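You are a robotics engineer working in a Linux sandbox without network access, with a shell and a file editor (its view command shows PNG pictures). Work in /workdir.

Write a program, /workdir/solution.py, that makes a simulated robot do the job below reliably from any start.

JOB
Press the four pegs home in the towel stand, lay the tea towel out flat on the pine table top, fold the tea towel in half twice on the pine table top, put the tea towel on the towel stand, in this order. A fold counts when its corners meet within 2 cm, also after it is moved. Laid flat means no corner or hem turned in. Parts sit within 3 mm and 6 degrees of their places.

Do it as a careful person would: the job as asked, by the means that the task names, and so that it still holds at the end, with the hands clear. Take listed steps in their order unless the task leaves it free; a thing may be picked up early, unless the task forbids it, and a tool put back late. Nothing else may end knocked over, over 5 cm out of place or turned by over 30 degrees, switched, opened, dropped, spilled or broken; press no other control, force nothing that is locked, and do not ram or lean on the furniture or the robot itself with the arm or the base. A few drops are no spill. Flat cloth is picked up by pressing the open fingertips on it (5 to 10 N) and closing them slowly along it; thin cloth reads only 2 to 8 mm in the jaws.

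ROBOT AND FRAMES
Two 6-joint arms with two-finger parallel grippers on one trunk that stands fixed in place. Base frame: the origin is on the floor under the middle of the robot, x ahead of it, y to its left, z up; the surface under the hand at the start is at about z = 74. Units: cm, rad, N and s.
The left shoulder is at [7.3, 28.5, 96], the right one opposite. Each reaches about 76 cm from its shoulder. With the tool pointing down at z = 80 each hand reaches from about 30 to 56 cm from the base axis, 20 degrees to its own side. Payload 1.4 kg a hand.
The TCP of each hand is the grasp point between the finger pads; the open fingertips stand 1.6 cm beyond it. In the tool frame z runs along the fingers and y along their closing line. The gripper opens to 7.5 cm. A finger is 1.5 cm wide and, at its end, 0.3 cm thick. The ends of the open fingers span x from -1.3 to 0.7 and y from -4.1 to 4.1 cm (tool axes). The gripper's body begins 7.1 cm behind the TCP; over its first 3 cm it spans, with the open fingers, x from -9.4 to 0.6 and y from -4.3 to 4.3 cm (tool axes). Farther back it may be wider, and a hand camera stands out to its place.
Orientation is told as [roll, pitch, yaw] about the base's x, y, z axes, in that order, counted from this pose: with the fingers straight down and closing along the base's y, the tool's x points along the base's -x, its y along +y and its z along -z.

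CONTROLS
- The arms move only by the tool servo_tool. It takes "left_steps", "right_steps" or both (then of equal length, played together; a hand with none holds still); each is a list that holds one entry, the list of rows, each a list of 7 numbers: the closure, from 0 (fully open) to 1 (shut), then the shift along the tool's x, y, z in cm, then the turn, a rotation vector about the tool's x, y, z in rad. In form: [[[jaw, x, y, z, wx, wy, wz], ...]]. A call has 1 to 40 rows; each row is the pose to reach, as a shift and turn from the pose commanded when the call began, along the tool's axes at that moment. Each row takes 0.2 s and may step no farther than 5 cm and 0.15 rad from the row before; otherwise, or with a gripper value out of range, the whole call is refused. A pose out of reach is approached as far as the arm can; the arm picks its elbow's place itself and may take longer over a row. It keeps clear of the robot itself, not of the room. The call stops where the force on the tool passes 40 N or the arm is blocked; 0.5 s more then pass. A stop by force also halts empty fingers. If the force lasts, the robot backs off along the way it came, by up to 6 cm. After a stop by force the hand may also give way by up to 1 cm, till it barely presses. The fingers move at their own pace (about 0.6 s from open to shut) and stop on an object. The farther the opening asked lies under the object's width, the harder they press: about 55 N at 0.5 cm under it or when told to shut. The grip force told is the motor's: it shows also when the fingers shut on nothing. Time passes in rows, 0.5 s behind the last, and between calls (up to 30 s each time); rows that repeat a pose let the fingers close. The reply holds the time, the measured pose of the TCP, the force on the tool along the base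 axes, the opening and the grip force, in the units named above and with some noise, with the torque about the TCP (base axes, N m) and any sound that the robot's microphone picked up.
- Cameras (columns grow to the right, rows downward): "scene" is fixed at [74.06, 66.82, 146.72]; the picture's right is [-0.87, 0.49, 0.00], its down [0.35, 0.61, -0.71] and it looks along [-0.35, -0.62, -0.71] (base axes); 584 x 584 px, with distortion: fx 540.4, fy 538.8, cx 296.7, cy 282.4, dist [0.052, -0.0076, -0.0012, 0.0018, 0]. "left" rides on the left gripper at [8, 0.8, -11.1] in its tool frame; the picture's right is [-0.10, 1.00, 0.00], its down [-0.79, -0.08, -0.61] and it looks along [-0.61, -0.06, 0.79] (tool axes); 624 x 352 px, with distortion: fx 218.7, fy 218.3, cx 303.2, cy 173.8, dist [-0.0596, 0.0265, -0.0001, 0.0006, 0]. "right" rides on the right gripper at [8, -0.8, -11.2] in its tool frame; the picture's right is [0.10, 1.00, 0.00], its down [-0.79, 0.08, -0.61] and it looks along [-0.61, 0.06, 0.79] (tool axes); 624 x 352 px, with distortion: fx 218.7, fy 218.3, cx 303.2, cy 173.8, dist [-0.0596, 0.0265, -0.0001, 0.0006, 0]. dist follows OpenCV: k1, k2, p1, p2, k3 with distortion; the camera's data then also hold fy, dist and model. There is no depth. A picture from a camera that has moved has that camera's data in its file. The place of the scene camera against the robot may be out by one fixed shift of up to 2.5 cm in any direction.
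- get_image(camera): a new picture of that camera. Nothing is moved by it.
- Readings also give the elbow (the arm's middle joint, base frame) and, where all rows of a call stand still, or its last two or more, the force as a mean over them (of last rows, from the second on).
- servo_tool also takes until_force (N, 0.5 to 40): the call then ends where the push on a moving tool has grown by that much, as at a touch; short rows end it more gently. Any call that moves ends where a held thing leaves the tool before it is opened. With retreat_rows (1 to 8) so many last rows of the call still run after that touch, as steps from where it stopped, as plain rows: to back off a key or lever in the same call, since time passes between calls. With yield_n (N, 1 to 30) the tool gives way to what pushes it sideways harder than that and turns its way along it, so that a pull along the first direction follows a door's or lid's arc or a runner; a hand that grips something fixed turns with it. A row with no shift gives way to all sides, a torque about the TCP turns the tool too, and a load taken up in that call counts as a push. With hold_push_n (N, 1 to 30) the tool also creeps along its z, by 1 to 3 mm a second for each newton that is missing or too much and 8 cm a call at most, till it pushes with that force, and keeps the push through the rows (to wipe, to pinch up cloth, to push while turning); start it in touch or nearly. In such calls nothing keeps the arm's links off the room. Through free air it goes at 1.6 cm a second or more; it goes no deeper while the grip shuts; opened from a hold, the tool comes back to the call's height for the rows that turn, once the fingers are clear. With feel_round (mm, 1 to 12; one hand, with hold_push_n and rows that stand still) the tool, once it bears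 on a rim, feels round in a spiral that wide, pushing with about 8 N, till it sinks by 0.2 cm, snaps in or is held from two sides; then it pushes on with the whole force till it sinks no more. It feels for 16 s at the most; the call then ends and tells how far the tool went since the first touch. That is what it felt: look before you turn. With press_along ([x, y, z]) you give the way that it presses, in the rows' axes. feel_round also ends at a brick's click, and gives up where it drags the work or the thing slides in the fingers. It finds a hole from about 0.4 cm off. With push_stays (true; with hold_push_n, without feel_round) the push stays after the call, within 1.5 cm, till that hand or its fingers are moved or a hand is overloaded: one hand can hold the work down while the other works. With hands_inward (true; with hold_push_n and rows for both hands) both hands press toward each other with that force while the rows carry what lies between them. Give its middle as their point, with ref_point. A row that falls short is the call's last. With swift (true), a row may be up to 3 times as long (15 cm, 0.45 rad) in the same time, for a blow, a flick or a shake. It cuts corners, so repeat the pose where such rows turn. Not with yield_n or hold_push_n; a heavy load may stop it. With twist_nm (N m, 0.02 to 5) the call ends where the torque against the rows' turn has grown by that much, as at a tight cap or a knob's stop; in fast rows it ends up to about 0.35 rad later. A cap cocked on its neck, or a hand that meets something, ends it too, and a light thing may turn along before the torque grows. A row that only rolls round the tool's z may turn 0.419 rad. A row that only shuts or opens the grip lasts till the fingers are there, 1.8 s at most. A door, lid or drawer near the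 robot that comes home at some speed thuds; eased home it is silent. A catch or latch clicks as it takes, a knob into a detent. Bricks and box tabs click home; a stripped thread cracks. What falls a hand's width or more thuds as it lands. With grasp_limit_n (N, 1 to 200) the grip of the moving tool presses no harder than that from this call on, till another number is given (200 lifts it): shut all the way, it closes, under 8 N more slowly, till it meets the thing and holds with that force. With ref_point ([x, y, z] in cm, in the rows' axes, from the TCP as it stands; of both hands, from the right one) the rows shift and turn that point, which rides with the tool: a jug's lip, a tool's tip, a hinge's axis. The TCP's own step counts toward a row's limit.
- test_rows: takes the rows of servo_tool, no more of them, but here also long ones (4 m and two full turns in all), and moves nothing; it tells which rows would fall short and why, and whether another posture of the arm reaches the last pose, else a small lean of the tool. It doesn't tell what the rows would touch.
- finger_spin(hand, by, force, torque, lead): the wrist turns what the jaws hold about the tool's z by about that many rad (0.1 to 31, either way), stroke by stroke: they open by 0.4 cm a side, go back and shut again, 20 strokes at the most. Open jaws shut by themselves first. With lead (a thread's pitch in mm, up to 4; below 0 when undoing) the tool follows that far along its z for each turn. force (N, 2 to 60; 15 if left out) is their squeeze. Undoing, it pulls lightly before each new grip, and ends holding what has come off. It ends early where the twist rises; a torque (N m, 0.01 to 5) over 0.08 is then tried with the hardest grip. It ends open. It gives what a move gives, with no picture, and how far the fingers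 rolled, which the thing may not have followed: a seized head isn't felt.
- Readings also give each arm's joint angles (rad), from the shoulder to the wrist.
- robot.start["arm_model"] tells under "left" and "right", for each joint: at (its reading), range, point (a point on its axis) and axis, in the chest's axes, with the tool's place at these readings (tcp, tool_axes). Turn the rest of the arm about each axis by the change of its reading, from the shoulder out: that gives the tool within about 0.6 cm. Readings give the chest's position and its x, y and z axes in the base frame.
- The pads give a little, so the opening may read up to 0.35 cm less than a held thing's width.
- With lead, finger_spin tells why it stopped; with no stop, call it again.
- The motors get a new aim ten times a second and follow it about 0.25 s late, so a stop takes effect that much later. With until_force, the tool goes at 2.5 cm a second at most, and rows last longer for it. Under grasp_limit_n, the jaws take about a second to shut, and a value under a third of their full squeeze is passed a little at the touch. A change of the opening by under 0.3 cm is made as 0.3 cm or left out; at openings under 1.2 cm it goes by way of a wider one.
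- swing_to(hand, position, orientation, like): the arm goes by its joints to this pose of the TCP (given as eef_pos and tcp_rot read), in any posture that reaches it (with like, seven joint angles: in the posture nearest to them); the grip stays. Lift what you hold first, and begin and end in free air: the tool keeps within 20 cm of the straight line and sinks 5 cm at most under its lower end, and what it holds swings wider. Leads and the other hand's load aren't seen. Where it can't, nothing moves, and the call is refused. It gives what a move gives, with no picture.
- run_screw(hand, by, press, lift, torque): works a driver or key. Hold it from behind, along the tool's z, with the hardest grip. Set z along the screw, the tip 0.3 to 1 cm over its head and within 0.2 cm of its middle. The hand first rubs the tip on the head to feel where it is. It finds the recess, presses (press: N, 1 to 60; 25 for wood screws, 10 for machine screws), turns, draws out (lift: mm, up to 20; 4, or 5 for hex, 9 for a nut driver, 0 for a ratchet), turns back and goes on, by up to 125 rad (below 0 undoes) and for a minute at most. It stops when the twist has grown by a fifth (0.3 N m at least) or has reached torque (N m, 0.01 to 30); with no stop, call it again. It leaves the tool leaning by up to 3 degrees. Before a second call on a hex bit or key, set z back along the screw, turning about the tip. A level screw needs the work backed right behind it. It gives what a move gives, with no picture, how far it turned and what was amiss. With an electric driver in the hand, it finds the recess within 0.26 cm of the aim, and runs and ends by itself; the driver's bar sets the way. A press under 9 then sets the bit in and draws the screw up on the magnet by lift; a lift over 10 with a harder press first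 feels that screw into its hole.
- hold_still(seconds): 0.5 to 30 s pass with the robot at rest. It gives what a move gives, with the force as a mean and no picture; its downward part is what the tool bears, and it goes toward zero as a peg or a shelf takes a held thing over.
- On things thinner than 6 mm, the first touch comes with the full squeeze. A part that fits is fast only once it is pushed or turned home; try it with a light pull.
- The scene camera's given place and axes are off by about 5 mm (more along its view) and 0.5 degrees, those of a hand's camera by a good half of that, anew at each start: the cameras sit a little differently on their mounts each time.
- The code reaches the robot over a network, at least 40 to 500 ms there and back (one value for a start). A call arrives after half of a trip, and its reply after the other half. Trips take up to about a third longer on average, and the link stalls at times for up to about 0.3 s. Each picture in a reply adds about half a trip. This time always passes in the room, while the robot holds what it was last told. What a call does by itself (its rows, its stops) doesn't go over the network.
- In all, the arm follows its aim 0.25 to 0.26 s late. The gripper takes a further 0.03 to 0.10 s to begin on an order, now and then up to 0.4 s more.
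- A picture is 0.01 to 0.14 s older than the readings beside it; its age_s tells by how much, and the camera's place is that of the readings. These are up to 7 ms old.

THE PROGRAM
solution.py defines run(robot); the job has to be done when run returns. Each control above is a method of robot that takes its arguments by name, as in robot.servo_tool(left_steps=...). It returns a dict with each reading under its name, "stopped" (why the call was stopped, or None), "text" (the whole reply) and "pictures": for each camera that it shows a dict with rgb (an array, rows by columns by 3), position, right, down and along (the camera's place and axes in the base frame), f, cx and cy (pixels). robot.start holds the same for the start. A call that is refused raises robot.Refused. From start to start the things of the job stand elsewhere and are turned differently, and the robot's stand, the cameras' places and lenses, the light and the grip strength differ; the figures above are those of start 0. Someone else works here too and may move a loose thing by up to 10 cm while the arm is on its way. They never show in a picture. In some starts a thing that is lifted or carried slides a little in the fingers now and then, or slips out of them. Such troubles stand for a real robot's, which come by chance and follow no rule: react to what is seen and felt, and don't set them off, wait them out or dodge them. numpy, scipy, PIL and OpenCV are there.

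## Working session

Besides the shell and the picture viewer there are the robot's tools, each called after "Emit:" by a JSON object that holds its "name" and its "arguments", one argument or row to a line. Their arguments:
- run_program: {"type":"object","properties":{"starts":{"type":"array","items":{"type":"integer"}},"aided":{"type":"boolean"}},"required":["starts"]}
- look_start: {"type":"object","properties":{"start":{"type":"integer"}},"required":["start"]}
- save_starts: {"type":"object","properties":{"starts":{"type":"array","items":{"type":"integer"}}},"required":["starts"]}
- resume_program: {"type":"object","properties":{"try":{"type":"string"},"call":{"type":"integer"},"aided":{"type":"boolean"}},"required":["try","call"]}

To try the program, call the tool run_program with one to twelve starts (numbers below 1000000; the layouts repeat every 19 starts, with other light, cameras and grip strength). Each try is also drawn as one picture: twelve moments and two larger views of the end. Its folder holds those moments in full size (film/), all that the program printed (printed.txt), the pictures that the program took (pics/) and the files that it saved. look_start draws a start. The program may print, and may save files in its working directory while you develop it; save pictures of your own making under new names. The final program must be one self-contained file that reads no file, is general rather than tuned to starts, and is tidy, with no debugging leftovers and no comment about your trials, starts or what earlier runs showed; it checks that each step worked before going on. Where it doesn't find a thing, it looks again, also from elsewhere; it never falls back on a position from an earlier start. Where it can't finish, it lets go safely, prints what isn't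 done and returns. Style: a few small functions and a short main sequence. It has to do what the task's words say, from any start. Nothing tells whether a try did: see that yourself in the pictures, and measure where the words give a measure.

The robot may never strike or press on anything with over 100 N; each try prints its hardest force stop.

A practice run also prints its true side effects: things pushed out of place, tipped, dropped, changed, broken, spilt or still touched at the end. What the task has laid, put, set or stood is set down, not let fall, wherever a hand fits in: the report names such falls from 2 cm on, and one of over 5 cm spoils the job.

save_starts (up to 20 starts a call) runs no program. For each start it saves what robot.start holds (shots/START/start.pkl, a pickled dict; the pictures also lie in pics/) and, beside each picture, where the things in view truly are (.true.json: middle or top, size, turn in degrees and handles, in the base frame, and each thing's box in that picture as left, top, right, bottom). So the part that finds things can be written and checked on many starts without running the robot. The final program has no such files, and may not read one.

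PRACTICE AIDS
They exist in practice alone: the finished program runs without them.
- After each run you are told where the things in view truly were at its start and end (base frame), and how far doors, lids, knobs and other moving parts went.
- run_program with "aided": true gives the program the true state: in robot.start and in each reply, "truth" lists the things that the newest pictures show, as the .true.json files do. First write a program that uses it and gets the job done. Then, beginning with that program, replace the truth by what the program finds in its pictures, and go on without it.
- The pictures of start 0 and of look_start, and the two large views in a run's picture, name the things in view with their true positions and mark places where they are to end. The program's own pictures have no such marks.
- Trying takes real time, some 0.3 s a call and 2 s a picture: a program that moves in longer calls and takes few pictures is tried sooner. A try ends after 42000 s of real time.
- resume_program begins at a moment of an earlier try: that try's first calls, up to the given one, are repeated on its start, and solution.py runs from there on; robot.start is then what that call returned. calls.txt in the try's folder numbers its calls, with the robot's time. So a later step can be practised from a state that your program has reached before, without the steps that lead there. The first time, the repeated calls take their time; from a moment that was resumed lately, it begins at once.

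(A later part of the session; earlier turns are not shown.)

View /workdir/view/scenes0.png

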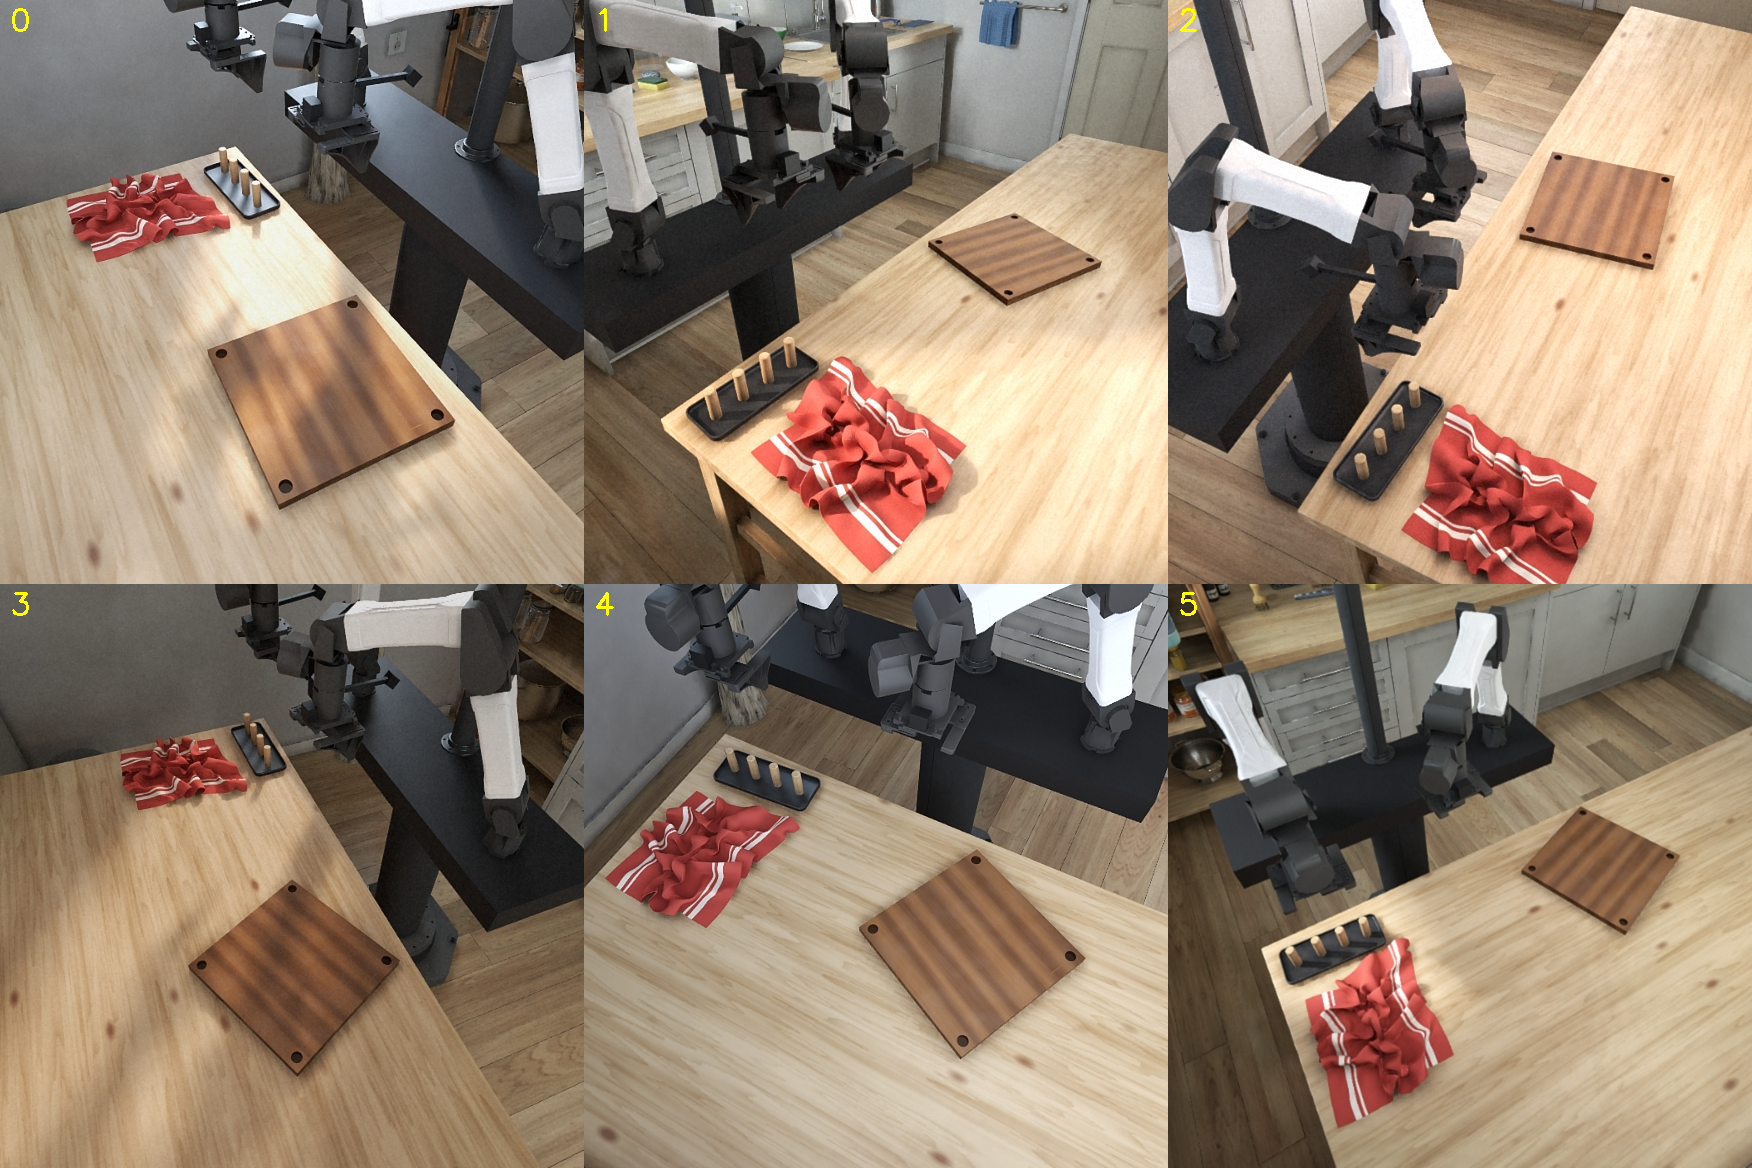

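View /workdir/view/scenes6.png

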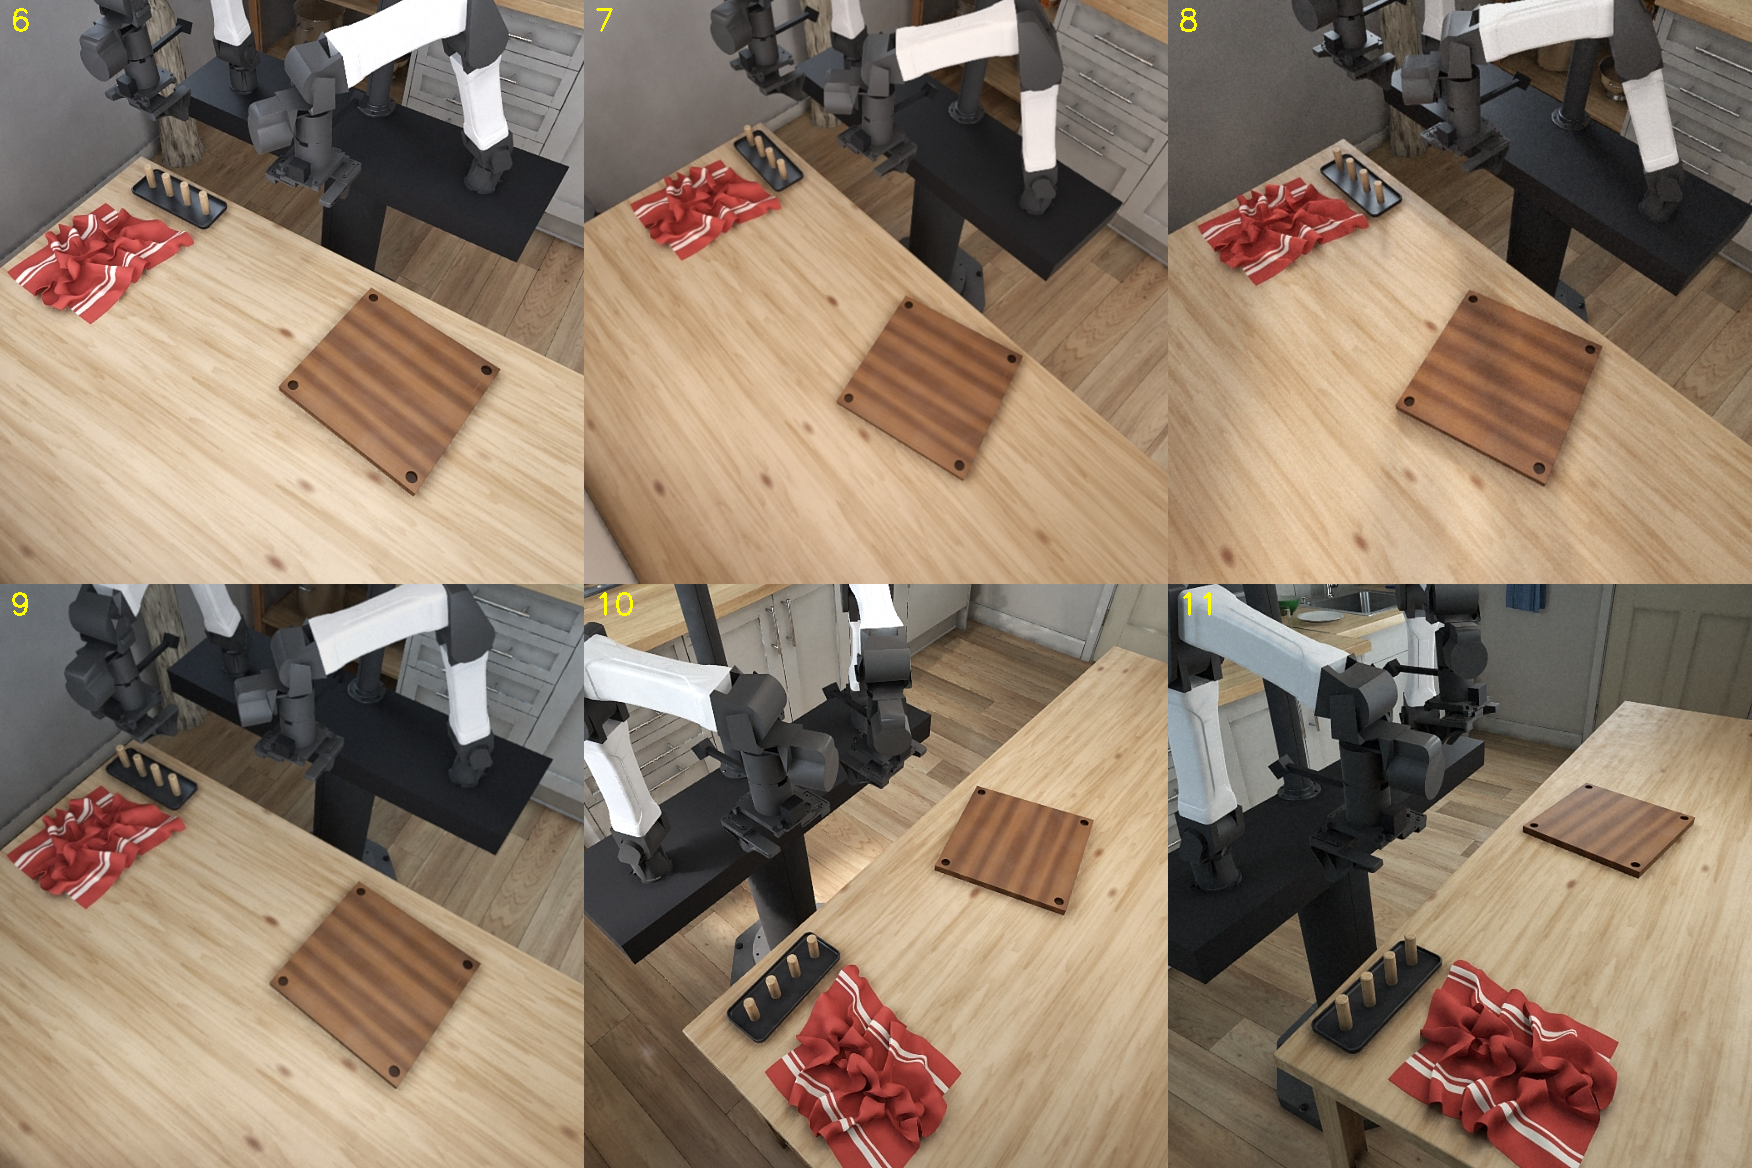

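View /workdir/view/scenes12.png

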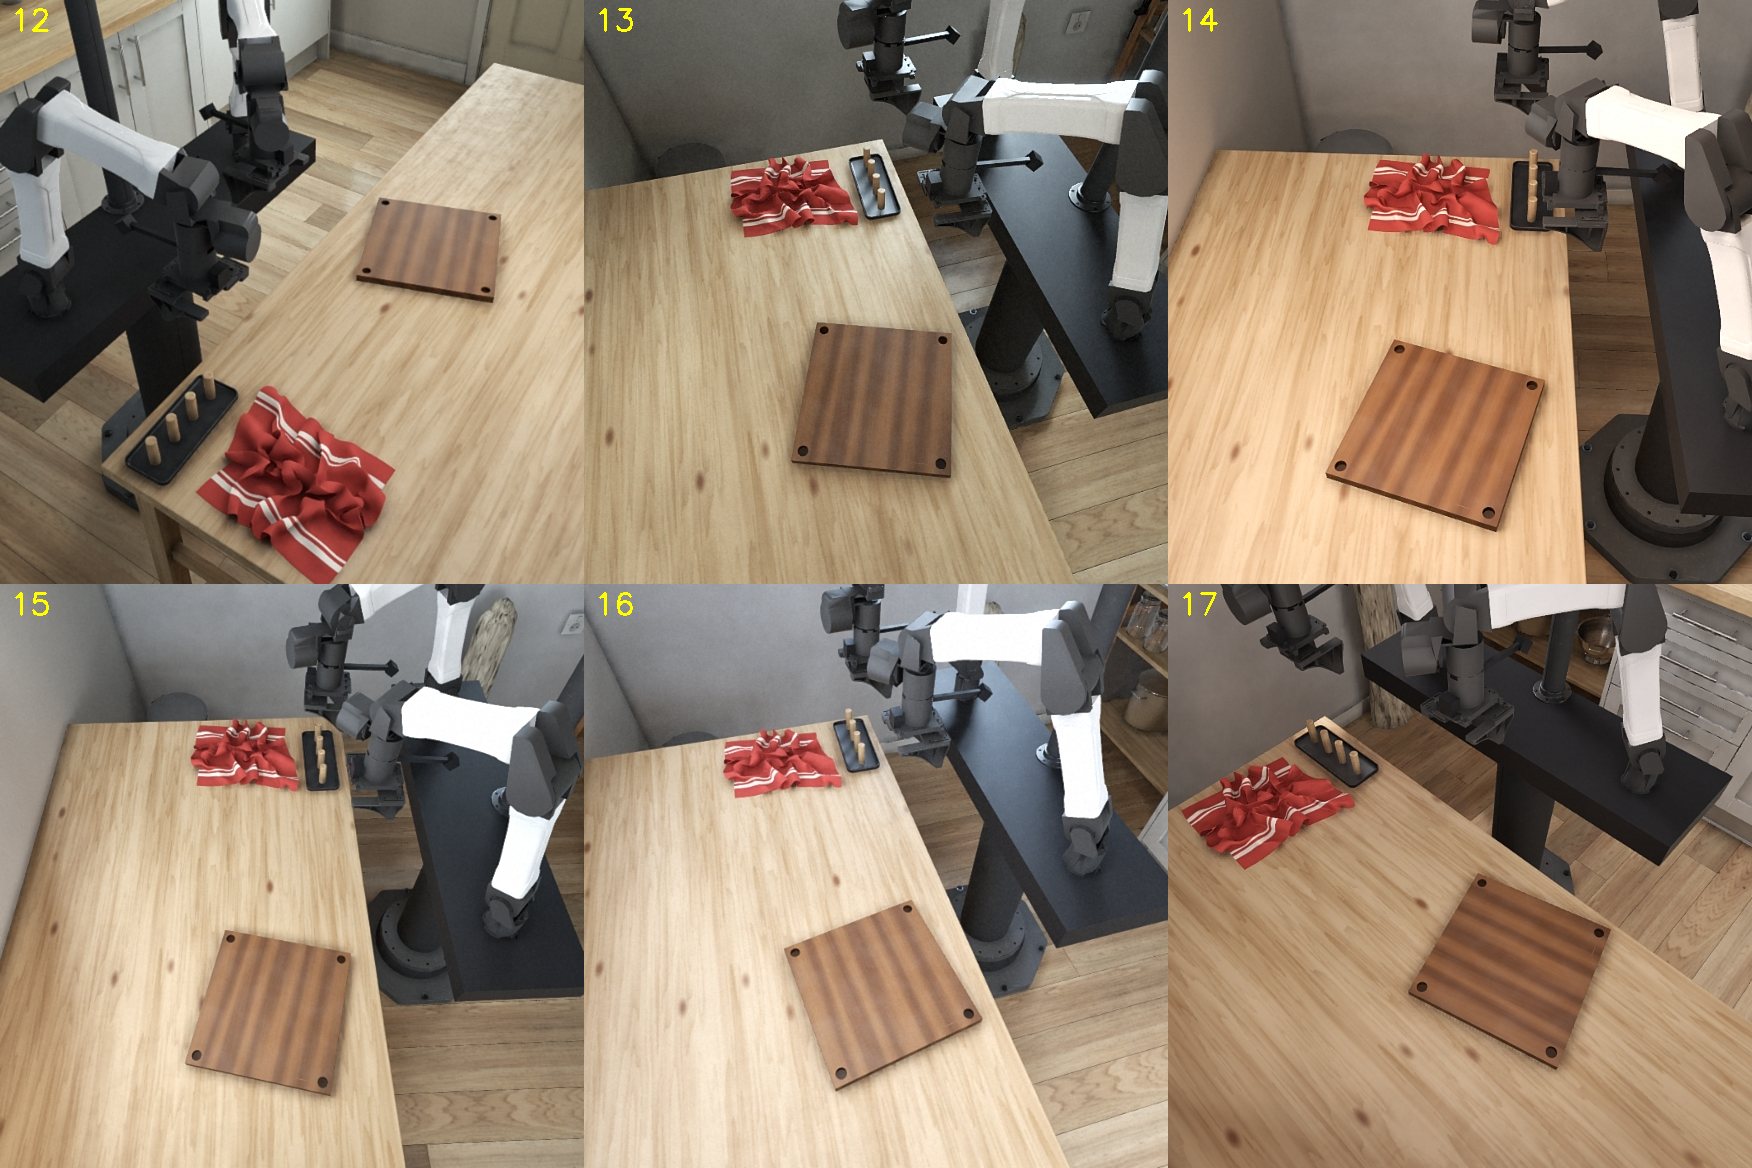

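```bash
mkdir -p /workdir/dev; cd /workdir; cat > dev/kin.py <<'EOF'
import numpy as np
from scipy.spatial.transform import Rotation as Rot
DOWN = np.diag([-1.0, 1.0, -1.0])
def rot(v): return Rot.from_rotvec(np.asarray(v,float)).as_matrix()
class Kin:
    def __init__(s, model, chest):
        s.at=np.array(model['at']); s.rng=np.array(model['range']); s.pt=np.array(model['point'])+chest
        s.ax=np.array(model['axis']); s.tcp=np.array(model['tcp'])+chest
        s.R0=Rot.from_matrix(np.array(model['tool_axes']).T).as_matrix()
        s.J=[0,1,3,4,5,6]
    def fk(s,q,jac=False):
        R=np.eye(3); t=np.zeros(3); A=[];P=[]
        for j in s.J:
            a=s.ax[j]/np.linalg.norm(s.ax[j])
            A.append(R@a); P.append(R@s.pt[j]+t)
            Q=rot(a*(q[j]-s.at[j]))
            t=t+R@(s.pt[j]-Q@s.pt[j]); R=R@Q
        p=R@s.tcp+t; R=R@s.R0
        if jac:
            A=np.array(A);P=np.array(P)
            return p,R,np.vstack([np.cross(A,p-P).T,A.T])
        return p,R
    def ik(s,p,R,q=None):
        q=np.array(s.at if q is None else q,float)
        for i in range(60):
            p0,R0,J=s.fk(q,True)
            e=np.r_[p-p0,20*Rot.from_matrix(R@R0.T).as_rotvec()]
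            if np.linalg.norm(e)<0.02: break
            J=J*np.r_[1,1,1,20,20,20][:,None]
            d=J.T@np.linalg.solve(J@J.T+1.0*np.eye(6),e)
            d*=min(1,0.4/np.abs(d).max())
            q[s.J]+=d; q=np.clip(q,s.rng[:,0],s.rng[:,1])
        return q,np.linalg.norm(e)
def aim(head,tilt,spin=0):
    "tool leaning forward by tilt along heading, spun about its z"
    return rot([0,0,head])@rot([0,-tilt,0])@DOWN@rot([0,0,spin])
EOF
cat > dev/t1.py <<'EOF'
import pickle,numpy as np
from kin import *
np.set_printoptions(precision=2,suppress=True,linewidth=200)
d=pickle.load(open('../shots/0/start.pkl','rb'))
K={h:Kin(d['arm_model'][h],np.array(d['chest position'])) for h in ('left','right')}
for h in K:
    print(h,K[h].fk(np.array(d[h+'_joint angles'])))
k=K['right']
for z in (75.5,79,85,95,105,112):
  for spin in (0,np.pi/2):
    out=[]
    for tilt in (0,10,20,30,35,40,45,50,60,75,90):
        ok=[]
        q=None
        for x in np.arange(25,90,1.):
            q1,e=k.ik(np.array([x,-30,z]),aim(0,np.radians(tilt),spin),q)
            if e<0.1: ok.append(x);q=q1
        out.append(f'{tilt}:{min(ok)-6:.0f}-{max(ok)-6:.0f}' if ok else f'{tilt}:none')
    print(z,round(spin,1),*out)
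EOF
cd dev; time python3 t1.py
```

```text
left (array([27.31,  1.57, 96.  ]), array([[-1.  ,  0.  ,  0.01],
       [ 0.  ,  1.  , -0.  ],
       [-0.01, -0.  , -1.  ]]))
right (array([ 32.92, -26.37,  99.57]), array([[-1.  ,  0.  ,  0.  ],
       [ 0.  ,  1.  ,  0.01],
       [-0.  ,  0.01, -1.  ]]))
75.5 0 0:19-49 10:19-53 20:19-57 30:19-61 35:21-63 40:23-65 45:25-67 50:26-69 60:32-72 75:46-74 90:58-75
75.5 1.6 0:19-53 10:19-57 20:19-61 30:22-65 35:24-67 40:25-68 45:26-70 50:29-71 60:37-73 75:50-74 90:59-73
79 0 0:19-48 10:19-53 20:19-57 30:19-61 35:19-63 40:22-65 45:24-67 50:26-69 60:29-72 75:43-75 90:57-76
79 1.6 0:19-53 10:19-57 20:19-61 30:21-65 35:23-67 40:25-69 45:27-70 50:29-71 60:34-74 75:48-75 90:58-74
85 0 0:19-47 10:19-51 20:19-56 30:19-60 35:19-62 40:19-64 45:19-66 50:21-68 60:28-72 75:34-75 90:53-77
85 1.6 0:19-51 10:19-56 20:19-60 30:19-64 35:19-66 40:20-68 45:24-70 50:27-71 60:31-74 75:42-76 90:56-76
95 0 0:19-41 10:19-47 20:19-52 30:19-57 35:19-59 40:19-61 45:19-64 50:19-66 60:19-70 75:22-74 90:34-77
95 1.6 0:19-45 10:19-52 20:19-57 30:19-61 35:19-63 40:19-66 45:19-68 50:19-69 60:19-73 75:32-76 90:45-77
105 0 0:none 10:19-36 20:19-45 30:19-50 35:19-53 40:19-56 45:19-58 50:19-61 60:19-66 75:19-72 90:22-76
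105 1.6 0:none 10:19-41 20:19-50 30:19-56 35:19-58 40:19-61 45:19-63 50:19-65 60:19-69 75:19-74 90:22-76
112 0 0:none 10:none 20:none 30:19-43 35:19-46 40:19-50 45:19-53 50:19-55 60:19-61 75:19-68 90:19-73
112 1.6 0:none 10:none 20:25-38 30:19-49 35:19-53 40:19-55 45:19-58 50:19-61 60:19-66 75:19-71 90:19-75
real	0m52.698s
user	0m52.137s
sys	0m0.133s
```

```bash
cd /workdir; python3 -c "
import pickle,numpy as np,cv2
ims=[pickle.load(open(f'shots/{s}/start.pkl','rb'))['pictures'] for s in (1,2,10,12)]
a=cv2.resize(ims[0]['scene']['rgb'][0:240,100:340],None,fx=3,fy=3,interpolation=cv2.INTER_CUBIC)
b=cv2.resize(ims[1]['scene']['rgb'][160:400,100:340],None,fx=3,fy=3,interpolation=cv2.INTER_CUBIC)
c=cv2.resize(ims[0]['scene']['rgb'][330:570,70:310],None,fx=3,fy=3,interpolation=cv2.INTER_CUBIC)
d=cv2.resize(pickle.load(open(f'shots/14/start.pkl','rb'))['pictures']['scene']['rgb'][320:560,150:390],None,fx=3,fy=3,interpolation=cv2.INTER_CUBIC)
g=lambda x:(255*(x/255.)**0.6).astype(np.uint8)
cv2.imwrite('view/a.png',np.vstack([np.hstack([g(a),g(b)]),np.hstack([c,d])])[...,::-1])
"
```

```text
(no output)
```

View /workdir/view/a.png

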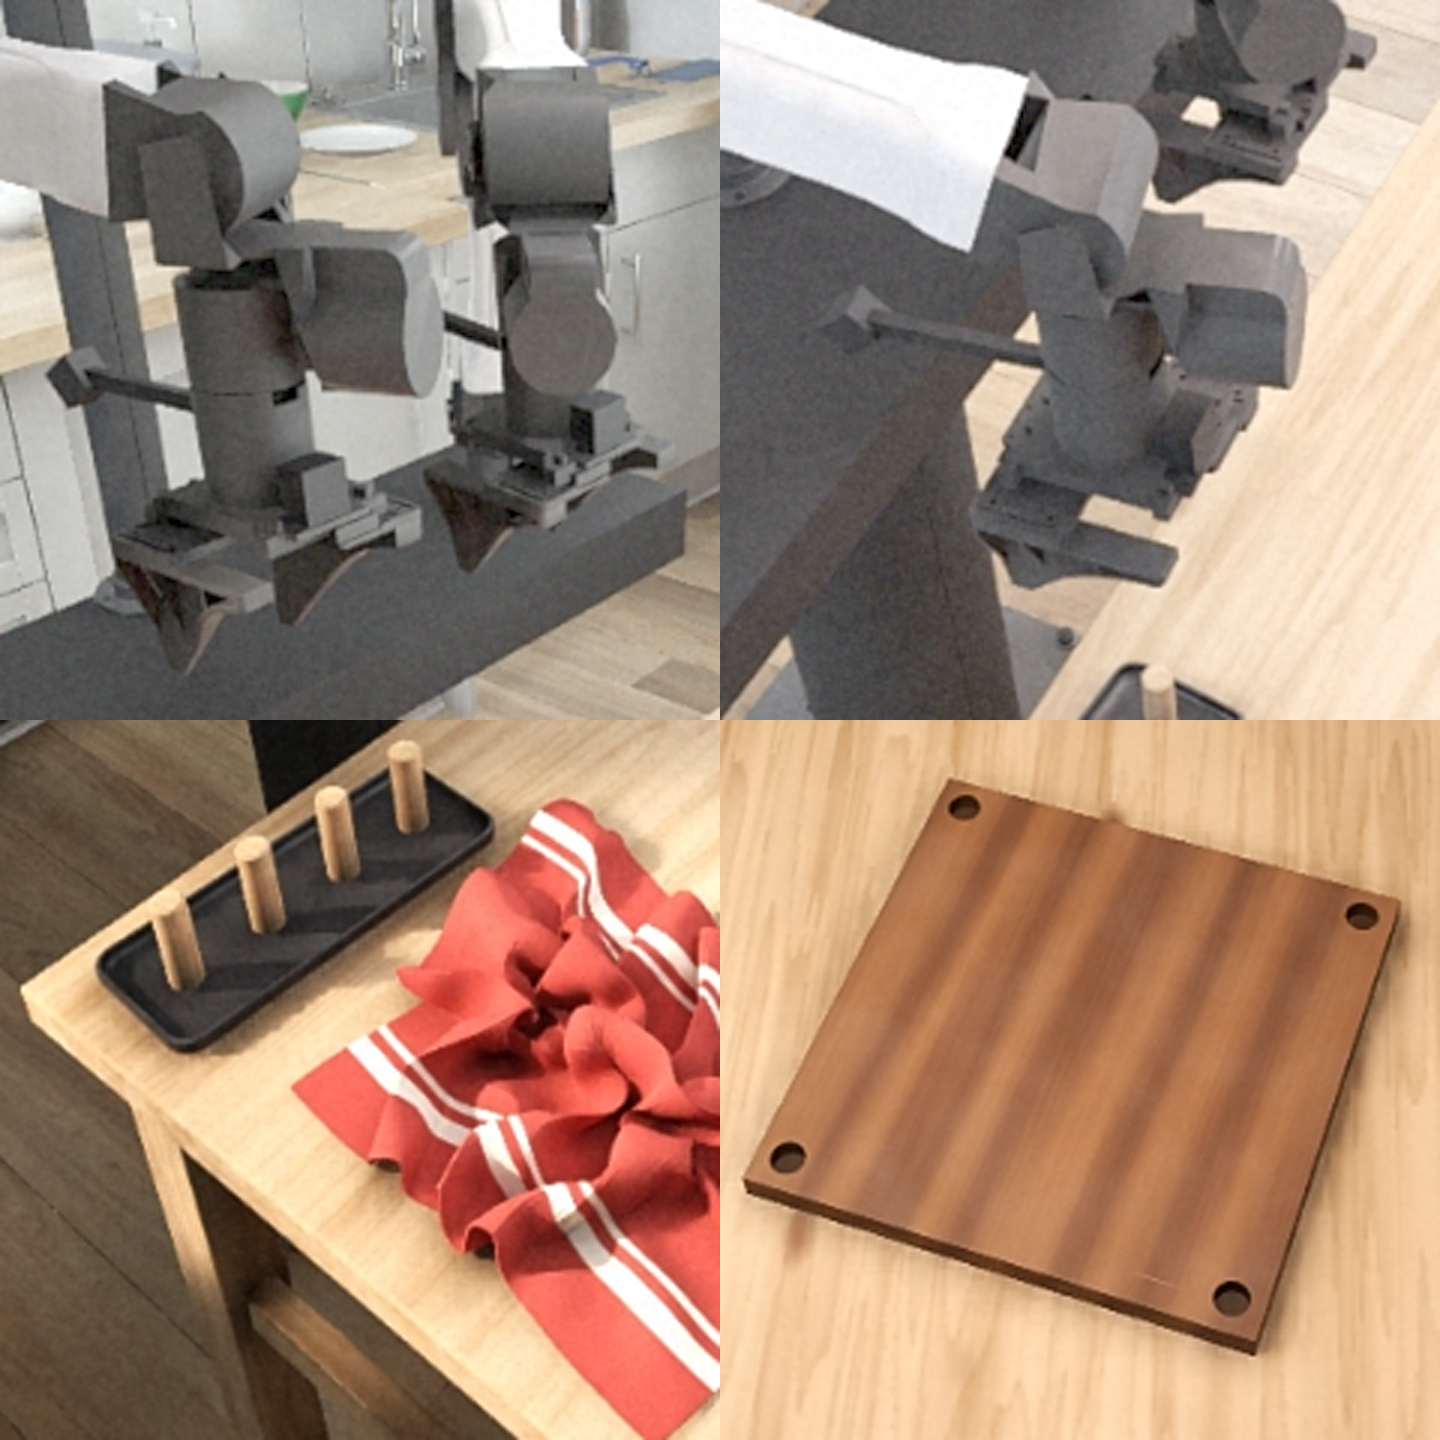

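```bash
cd /workdir; cat > dev/geo.py <<'EOF'
import numpy as np, cv2, json, pickle
class Cam:
    def __init__(s,p):
        s.rgb=p.get('rgb'); s.pos=np.array(p['position'],float)
        R=np.array([p['right'],p['down'],p['along']],float); u,_,v=np.linalg.svd(R); s.R=u@v
        s.K=np.array([[p['f'],0,p['cx']],[0,p.get('fy',p['f']),p['cy']],[0,0,1.]]); s.dist=np.array(p.get('dist',np.zeros(5)),float)
    def project(s,P):
        P=np.asarray(P,float); c=(P-s.pos)@s.R.T
        z=np.maximum(c[...,2],1e-3); x=c[...,0]/z; y=c[...,1]/z
        r2=np.minimum(x*x+y*y,4); k1,k2,p1,p2,k3=s.dist
        g=1+r2*(k1+r2*(k2+r2*k3))
        return np.stack([s.K[0,0]*(x*g+2*p1*x*y+p2*(r2+2*x*x))+s.K[0,2], s.K[1,1]*(y*g+p1*(r2+2*y*y)+2*p2*x*y)+s.K[1,2]],-1)
    def rays(s,uv):
        uv=np.asarray(uv,float); n=cv2.undistortPointsIter(uv.reshape(-1,1,2),s.K,s.dist,None,None,(3,30,1e-6)).reshape(-1,2)
        return (np.c_[n,np.ones(len(n))]@s.R).reshape(uv.shape[:-1]+(3,))
    def on_plane(s,uv,z):
        d=s.rays(uv); return s.pos+d*((z-s.pos[2])/d[...,2:3])
    def top(s,x0,x1,y0,y1,z,res):
        "rows: x from far to near; columns: y from left to right"
        X,Y=np.meshgrid(np.arange(x1,x0,-res),np.arange(y1,y0,-res),indexing='ij')
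        uv=s.project(np.stack([X,Y,np.full_like(X,z)],-1)).astype(np.float32)
        return cv2.remap(s.rgb,uv[...,0],uv[...,1],cv2.INTER_CUBIC)
def start(s):
    d=pickle.load(open(f'/workdir/shots/{s}/start.pkl','rb'))
    t=json.load(open(f'/workdir/shots/{s}/pics/000_scene.true.json'))['things']
    return d,t
def load(path):
    p=json.load(open(path.replace('.png','.json'))); p['rgb']=cv2.imread(path)[...,::-1].copy(); return Cam(p)
EOF
cat > dev/t2.py <<'EOF'
from geo import *
from scipy import ndimage as ndi
np.set_printoptions(precision=2,suppress=True,linewidth=200)
for s in range(19):
    d,t=start(s); c=Cam(d['pictures']['scene']); st=t[0]
    cx,cy=st['centre'][:2]; a=np.radians(st['yaw']); R=np.array([[np.cos(a),-np.sin(a)],[np.sin(a),np.cos(a)]])
    H=[];T=[]
    for sx,sy in ((1,1),(1,-1),(-1,-1),(-1,1)):
        p=np.array([cx,cy])+R@np.array([sx,sy])*12
        im=c.top(p[0]-3,p[0]+3,p[1]-3,p[1]+3,75.7,0.05).astype(float)[...,0]
        yy,xx=np.mgrid[-28:29,-28:29]; r=np.hypot(xx,yy)*0.05
        k=(r<0.95)/(r<0.95).sum()-((r>1.0)&(r<1.4))/((r>1.0)&(r<1.4)).sum()
        f=ndi.correlate(np.log(im+5),k); i,j=np.unravel_index(f.argmin(),f.shape)
        H.append([p[0]+3-i*0.05,p[1]+3-j*0.05]);T.append(p)
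    H=np.array(H);T=np.array(T)
    print(s,'off',(H-T).mean(0),'sides',np.linalg.norm(H-np.roll(H,1,0),axis=1), c.pos)
EOF
cd dev; python3 t2.py
```

```text
0 off [-1.54 -0.9 ] sides [24.86 24.95 24.97 24.91] [ 74.06  66.82 146.72]
1 off [-0.89  1.8 ] sides [23.95 21.51 27.9  24.12] [ 90.85 -67.27 140.9 ]
2 off [-0.44  0.17] sides [24.35 24.46 24.35 24.51] [ 75.82 -78.78 190.84]
3 off [ 0.47 -1.05] sides [24.8  24.85 24.8  24.85] [ 67.44  74.91 159.36]
4 off [-1.15 -1.17] sides [24.61 24.65 24.61 24.65] [ 94.33  28.16 168.38]
5 off [-0.11  2.46] sides [25.01 24.71 25.16 24.7 ] [ 95.95 -30.1  167.28]
6 off [-0.51 -0.54] sides [24.47 24.37 24.41 24.42] [ 94.25  42.54 163.31]
7 off [-1.01 -1.19] sides [24.69 24.8  24.72 24.74] [ 78.66  57.25 172.12]
8 off [ 0.45 -0.31] sides [24.65 24.59 24.6  24.6 ] [ 84.78  54.57 162.09]
9 off [1.09 0.19] sides [24.54 24.45 24.49 24.5 ] [ 86.59  42.5  169.43]
10 off [ 0.85 -0.26] sides [24.51 24.57 24.46 24.59] [ 80.28 -50.34 164.46]
11 off [-1.31  0.97] sides [24.39 24.48 24.38 24.53] [ 76.01 -74.38 141.14]
12 off [0.19 2.33] sides [25.25 24.65 25.36 24.66] [ 94.07 -84.24 178.95]
13 off [-0.39  0.36] sides [24.44 24.48 24.38 24.51] [ 60.19  61.2  165.88]
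14 off [-1.15 -0.35] sides [24.6  24.57 24.6  24.57] [ 43.76  95.39 184.83]
15 off [-0.05 -0.3 ] sides [24.62 24.68 24.62 24.68] [ 48.05  68.42 174.2 ]
16 off [-0.2 -1.6] sides [24.8  24.75 24.8  24.75] [ 59.91  75.68 160.92]
17 off [-0.12 -0.73] sides [24.87 24.9  24.87 24.9 ] [ 84.36  54.21 165.14]
18 off [-0.17  2.48] sides [24.74 24.92 25.02 24.81] [ 55.4  -80.98 141.54]
```

```bash
cd /workdir; cat > dev/t3.py <<'EOF'
from geo import *
ims=[]
for s in (1,2,4,6,13,14):
  row=[]
  for h in ('left','right'):
    d,t=start(s); c=Cam(d['pictures'][h]); st=t[0]
    im=c.rgb.copy()
    cx,cy=st['centre'][:2]; a=np.radians(st['yaw']); R=np.array([[np.cos(a),-np.sin(a)],[np.sin(a),np.cos(a)]])
    P=[np.r_[np.array([cx,cy])+R@np.array([sx,sy])*12.3,75.7] for sx,sy in ((1,1),(1,-1),(-1,-1),(-1,1))]
    P+=[np.r_[x['centre'][:2],80.4] for x in t if x['name']=='pine peg']
    P+=[[30,-44,74]]+[x for x in t if x['name']=='tea towel'][0]['corners']
    for u in c.project(P): cv2.circle(im,tuple(np.round(u).astype(int)),3,(0,255,0),1)
    row.append(im)
  ims.append(np.hstack(row))
cv2.imwrite('../view/a.png',np.vstack(ims[:4])[...,::-1])
EOF
cd dev; python3 t3.py
```

```text
(no output)
```

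View /workdir/view/a.png

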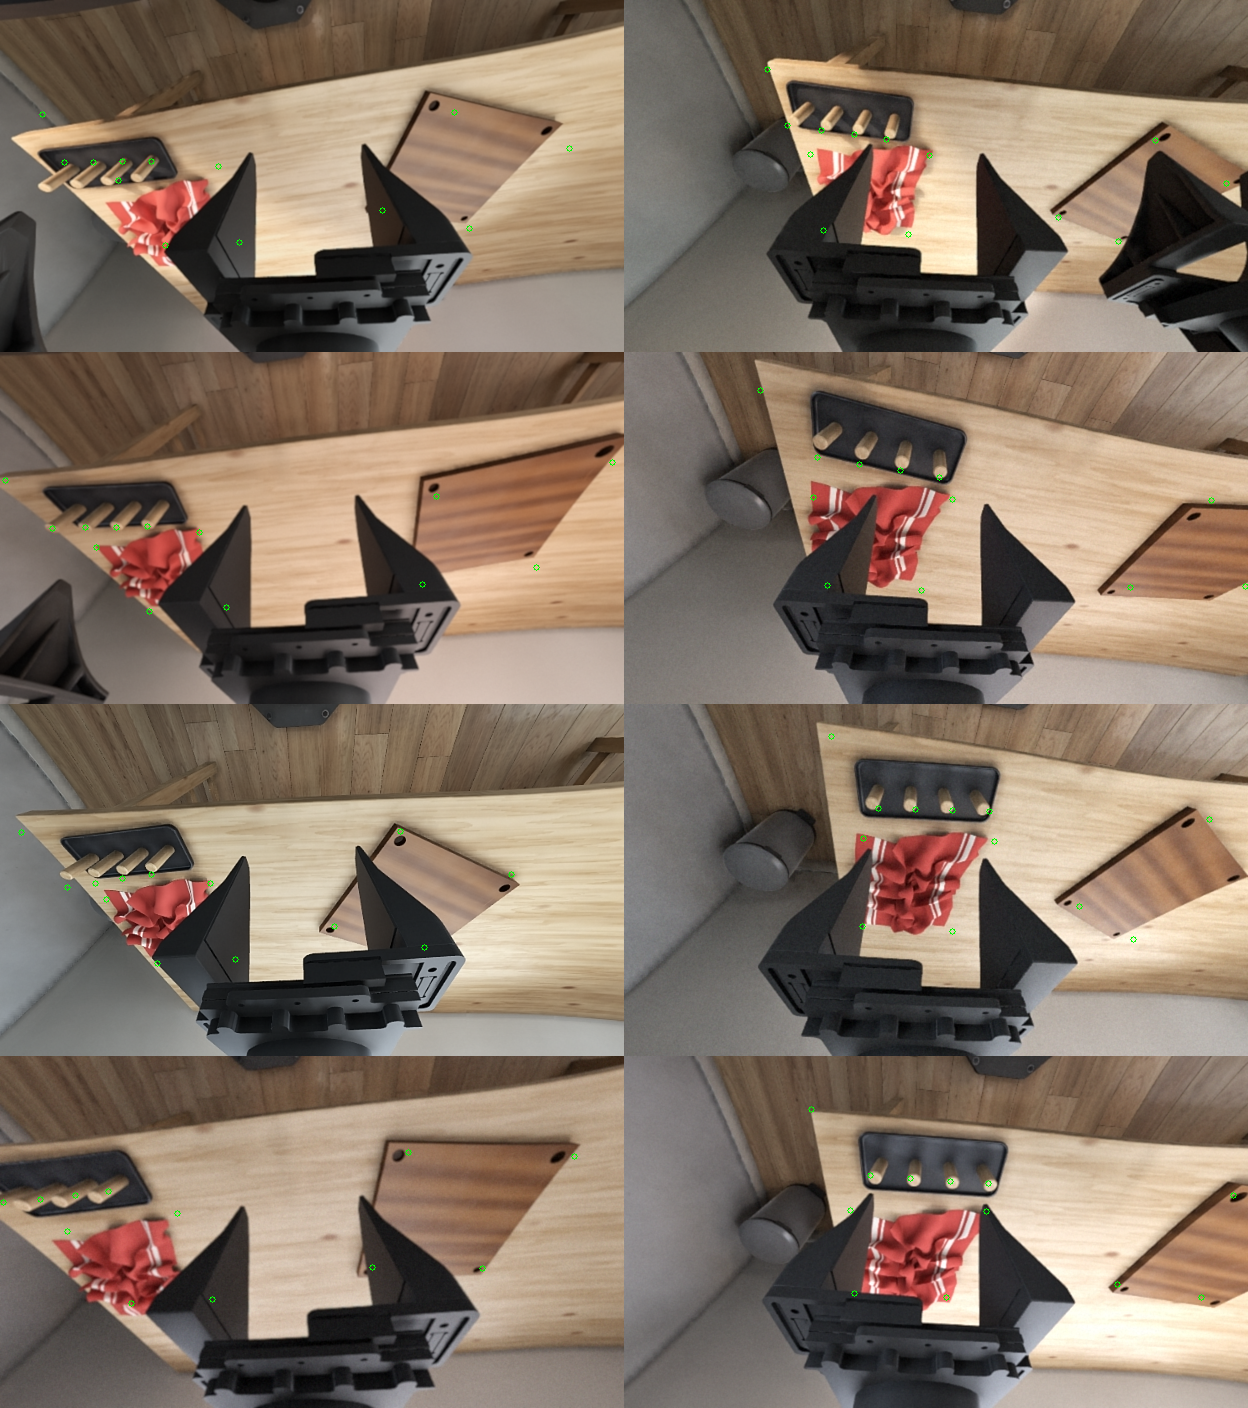

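```bash
cd /workdir; cat > solution.py <<'EOF'
import numpy as np, pickle, time, os, sys
from scipy.spatial.transform import Rotation as Rot
DOWN = np.diag([-1.0, 1.0, -1.0])
def rot(v): return Rot.from_rotvec(np.asarray(v,float)).as_matrix()
def aim(head,tilt,spin=0):
    return rot([0,0,np.radians(head)])@rot([0,-np.radians(tilt),0])@DOWN@rot([0,0,np.radians(spin)])
def run(robot):
    print(os.getcwd(), os.listdir('.'), sys.version, [a for a in dir(robot) if not a.startswith('_')])
    log=[]
    st=robot.start
    cmd={h:(np.array(st[h+'_eef_pos']),Rot.from_euler('xyz',st[h+'_tcp_rot']).as_matrix()@DOWN) for h in ('left','right')}
    def go(jaw=0,**t):
        n=2
        for h,(p,R) in t.items():
            p0,R0=cmd[h]
            n=max(n,int(np.linalg.norm(np.array(p)-p0)/3)+1,int(Rot.from_matrix(R0.T@R).magnitude()/0.1)+1)
        kw={}
        for h,(p,R) in t.items():
            p0,R0=cmd[h]; d=R0.T@(np.array(p)-p0); w=Rot.from_matrix(R0.T@R).as_rotvec()
            kw[h+'_steps']=[[[jaw,*(d*min(1,k/n)),*(w*min(1,k/n))] for k in range(1,n+3)]]
            cmd[h]=(np.array(p,float),R)
        t0=time.time()
        r=robot.servo_tool(**kw)
        print('wall',round(time.time()-t0,2),'rows',n+2,list(r.keys()) if not log else '', list(r.get('pictures',{})))
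        if len(log)<1: print(r['text'])
        for h,(p,R) in t.items():
            Rm=Rot.from_euler('xyz',r[h+'_tcp_rot']).as_matrix()@DOWN
            print(' ',h,p,'err',np.round(np.array(r[h+'_eef_pos'])-p,2),np.round(np.degrees(Rot.from_matrix(Rm@R.T).as_rotvec()),1),r[h+'_wrist_force'],r['stopped'],r['clock'])
        pics={}
        for h in t:
            t0=time.time(); g=robot.get_image(camera=h); pics[h]=g['pictures'][h]
            if not log: print(g['text'], list(g), time.time()-t0)
        log.append(dict(r={k:v for k,v in r.items() if k!='pictures'},pics=pics,cmd=dict(cmd)))
    go(left=([35,30,95],aim(0,0)),right=([35,-25,95],aim(0,0)))
    go(left=([45,30,90],aim(0,0)),right=([45,-28,88],aim(0,0)))
    go(left=([55,30,88],aim(0,30)),right=([50,-10,85],aim(20,20)))
    go(left=([62,38,83],aim(10,40)),right=([40,-10,82],aim(0,0)))
    go(left=([62,20,83],aim(-10,40)),right=([60,-10,82],aim(20,35)))
    go(left=([40,15,82],aim(-20,30)),right=([60,-30,84],aim(0,35)))
    go(left=([40,0,82],aim(-40,30)),right=([45,-35,84],aim(0,20)))
    go(jaw=1,left=([45,-5,82],aim(-40,30)),right=([45,-35,90],aim(0,20)))
    print(robot.test_rows(left_steps=[[[0,0,0,10,0,0,0],[0,0,0,40,0,0,0]]]))
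    g=robot.get_image(camera='scene')
    pickle.dump(dict(log=log,start=st,scene=g['pictures']['scene']),open('log.pkl','wb'))
EOF
```

```text
(no output)
```

Emit:
{"name": "run_program", "arguments": {
  "starts": [0],
  "aided": true
}}

```text
start 0: the program ran to its end; ended at 25 s after 26 calls; force stops 0; side effects: none; picture: runs/002_start0/film.png
truly, at the start (base frame, cm): towel stand middle [47.8, 27.0, 74.8], turned -93.0 degrees; pine peg middle [35.9, -19.9, 77.4], turned -88.0 degrees; pine peg middle [36.2, -25.0, 77.4], turned -88.0 degrees; pine peg middle [36.4, -30.2, 77.4], turned -88.0 degrees; pine peg middle [36.6, -35.4, 77.4], turned -88.0 degrees; tea towel middle [58.4, -30.1, 75.2], its own corners [[44.1, -16.2, 74.1], [46.0, -40.5, 74.1], [71.2, -42.8, 74.1], [70.9, -19.5, 74.1]], 48% lying open; pine table top top [69.5, 40.0, 74.0], turned -90.0 degrees; towel stand top [47.8, 27.0, 75.7], turned -93.0 degrees; peg tray middle [36.3, -27.6, 74.6], turned -88.0 degrees
truly, at the end (base frame, cm): towel stand middle [47.8, 27.0, 74.8], turned -93.0 degrees; pine peg middle [35.9, -19.9, 77.4], turned -88.0 degrees; pine peg middle [36.2, -25.0, 77.4], turned -88.0 degrees; pine peg middle [36.4, -30.2, 77.4], turned -88.0 degrees; pine peg middle [36.6, -35.4, 77.4], turned -88.0 degrees; tea towel middle [58.4, -30.1, 75.2], its own corners [[44.1, -16.2, 74.1], [46.0, -40.5, 74.1], [71.2, -42.8, 74.1], [70.9, -19.5, 74.1]], 48% lying open; pine table top top [69.5, 40.0, 74.0], turned -90.0 degrees; towel stand top [47.8, 27.0, 75.7], turned -93.0 degrees; peg tray middle [36.3, -27.6, 74.6], turned -88.0 degrees
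0.1] None 11.9
  right [40, -10, 82] err [ 0.36 -0.08  0.26] [ 0.  -0.5  0. ] [1.4, -0.8, -0.4] None 11.9
wall 1.48 rows 10  []
  left [62, 20, 83] err [0.07 0.09 0.39] [ 0.  -0.4  0.4] [-2.8, 0.7, 0.1] None 15.2
  right [60, -10, 82] err [-0.09  0.03  0.21] [-0.1 -0.1 -0.2] [-3.1, -0.6, 0.3] None 15.2
wall 1.49 rows 10  []
  left [40, 15, 82] err [ 0.11  0.04 -0.09] [0.1 0.1 0.2] [-3.0, 1.5, 1.3] None 18.6
  right [60, -30, 84] err [-0.15  0.05 -0.48] [-0.2  0.6  0. ] [1.6, -0.5, 0.2] None 18.6
wall 1.17 rows 8  []
  left [40, 0, 82] err [0.16 0.15 0.2 ] [-0.2 -0.2  0.4] [-1.0, 2.5, 0.7] None 21.5
  right [45, -35, 84] err [ 0.08  0.   -0.21] [-0.1  0.3 -0.3] [1.8, 0.6, -0.4] None 21.5
wall 0.88 rows 5  []
  left [45, -5, 82] err [0.17 0.11 0.26] [-0.2 -0.3  0. ] [1.9, -1.7, 0.3] None 23.9
  right [45, -35, 90] err [-0.14 -0.03 -0.35] [-0.1  0.5 -0.2] [-0.3, -0.3, -2.0] None 23.9
{'stopped': None, 'text': 'left hand would fall short: row 2 (row 2: the arm is stretched; short by 21.9 cm and 0.0 rad; no clear posture reaches the last pose from here)', 'left hand would fall short': 'row 2 (row 2: the arm is stretched; short by 21.9 cm and 0.0 rad; no clear posture reaches the last pose from here)', 'truth': [{'name': 'towel stand', 'centre': [47.8, 27.0, 74.8], 'size': [28.0, 28.0, 1.7], 'yaw': -93.0, 'tilt': 0, 'foot_top_z': [74.0, 75.7]}, {'name': 'pine peg', 'centre': [35.9, -19.9, 77.4], 'size': [1.8, 1.8, 6.0], 'yaw': -88.0, 'tilt': 0, 'foot_top_z': [74.4, 80.4]}, {'name': 'pine peg', 'centre': [36.2, -25.0, 77.4], 'size': [1.8, 1.8, 6.0], 'yaw': -88.0, 'tilt': 0, 'foot_top_z': [74.4, 80.4]}, {'name': 'pine peg', 'centre': [36.4, -30.2, 77.4], 'size': [1.8, 1.8, 6.0], 'yaw': -88.0, 'tilt': 0, 'foot_top_z': [74.4, 80.4]}, {'name': 'pine peg', 'centre': [36.6, -35.4, 77.4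], 'size': [1.8, 1.8, 6.0], 'yaw': -88.0, 'tilt': 0, 'foot_top_z': [74.4, 80.4]}, {'name': 'tea towel', 'centre': [58.4, -30.1, 75.2], 'corners': [[71.2, -42.8, 74.1], [70.9, -19.5, 74.1], [44.1, -16.2, 74.1], [46.0, -40.5, 74.1]], 'top_z': 78.5, 'own_corners': [[44.1, -16.2, 74.1], [46.0, -40.5, 74.1], [71.2, -42.8, 74.1], [70.9, -19.5, 74.1]], 'lies_open': 0.48}, {'name': 'pine table top', 'top': [69.5, 40.0, 74.0], 'size': [168.0, 79.0], 'yaw': -90.0}, {'name': 'towel stand', 'top': [47.8, 27.0, 75.7], 'size': [27.0, 27.0], 'yaw': -93.0}, {'name': 'peg tray', 'centre': [36.3, -27.6, 74.6], 'size': [22.0, 9.0, 1.2], 'yaw': -88.0, 'tilt': 0, 'foot_top_z': [74.0, 75.2]}], 'pictures': {}}
```

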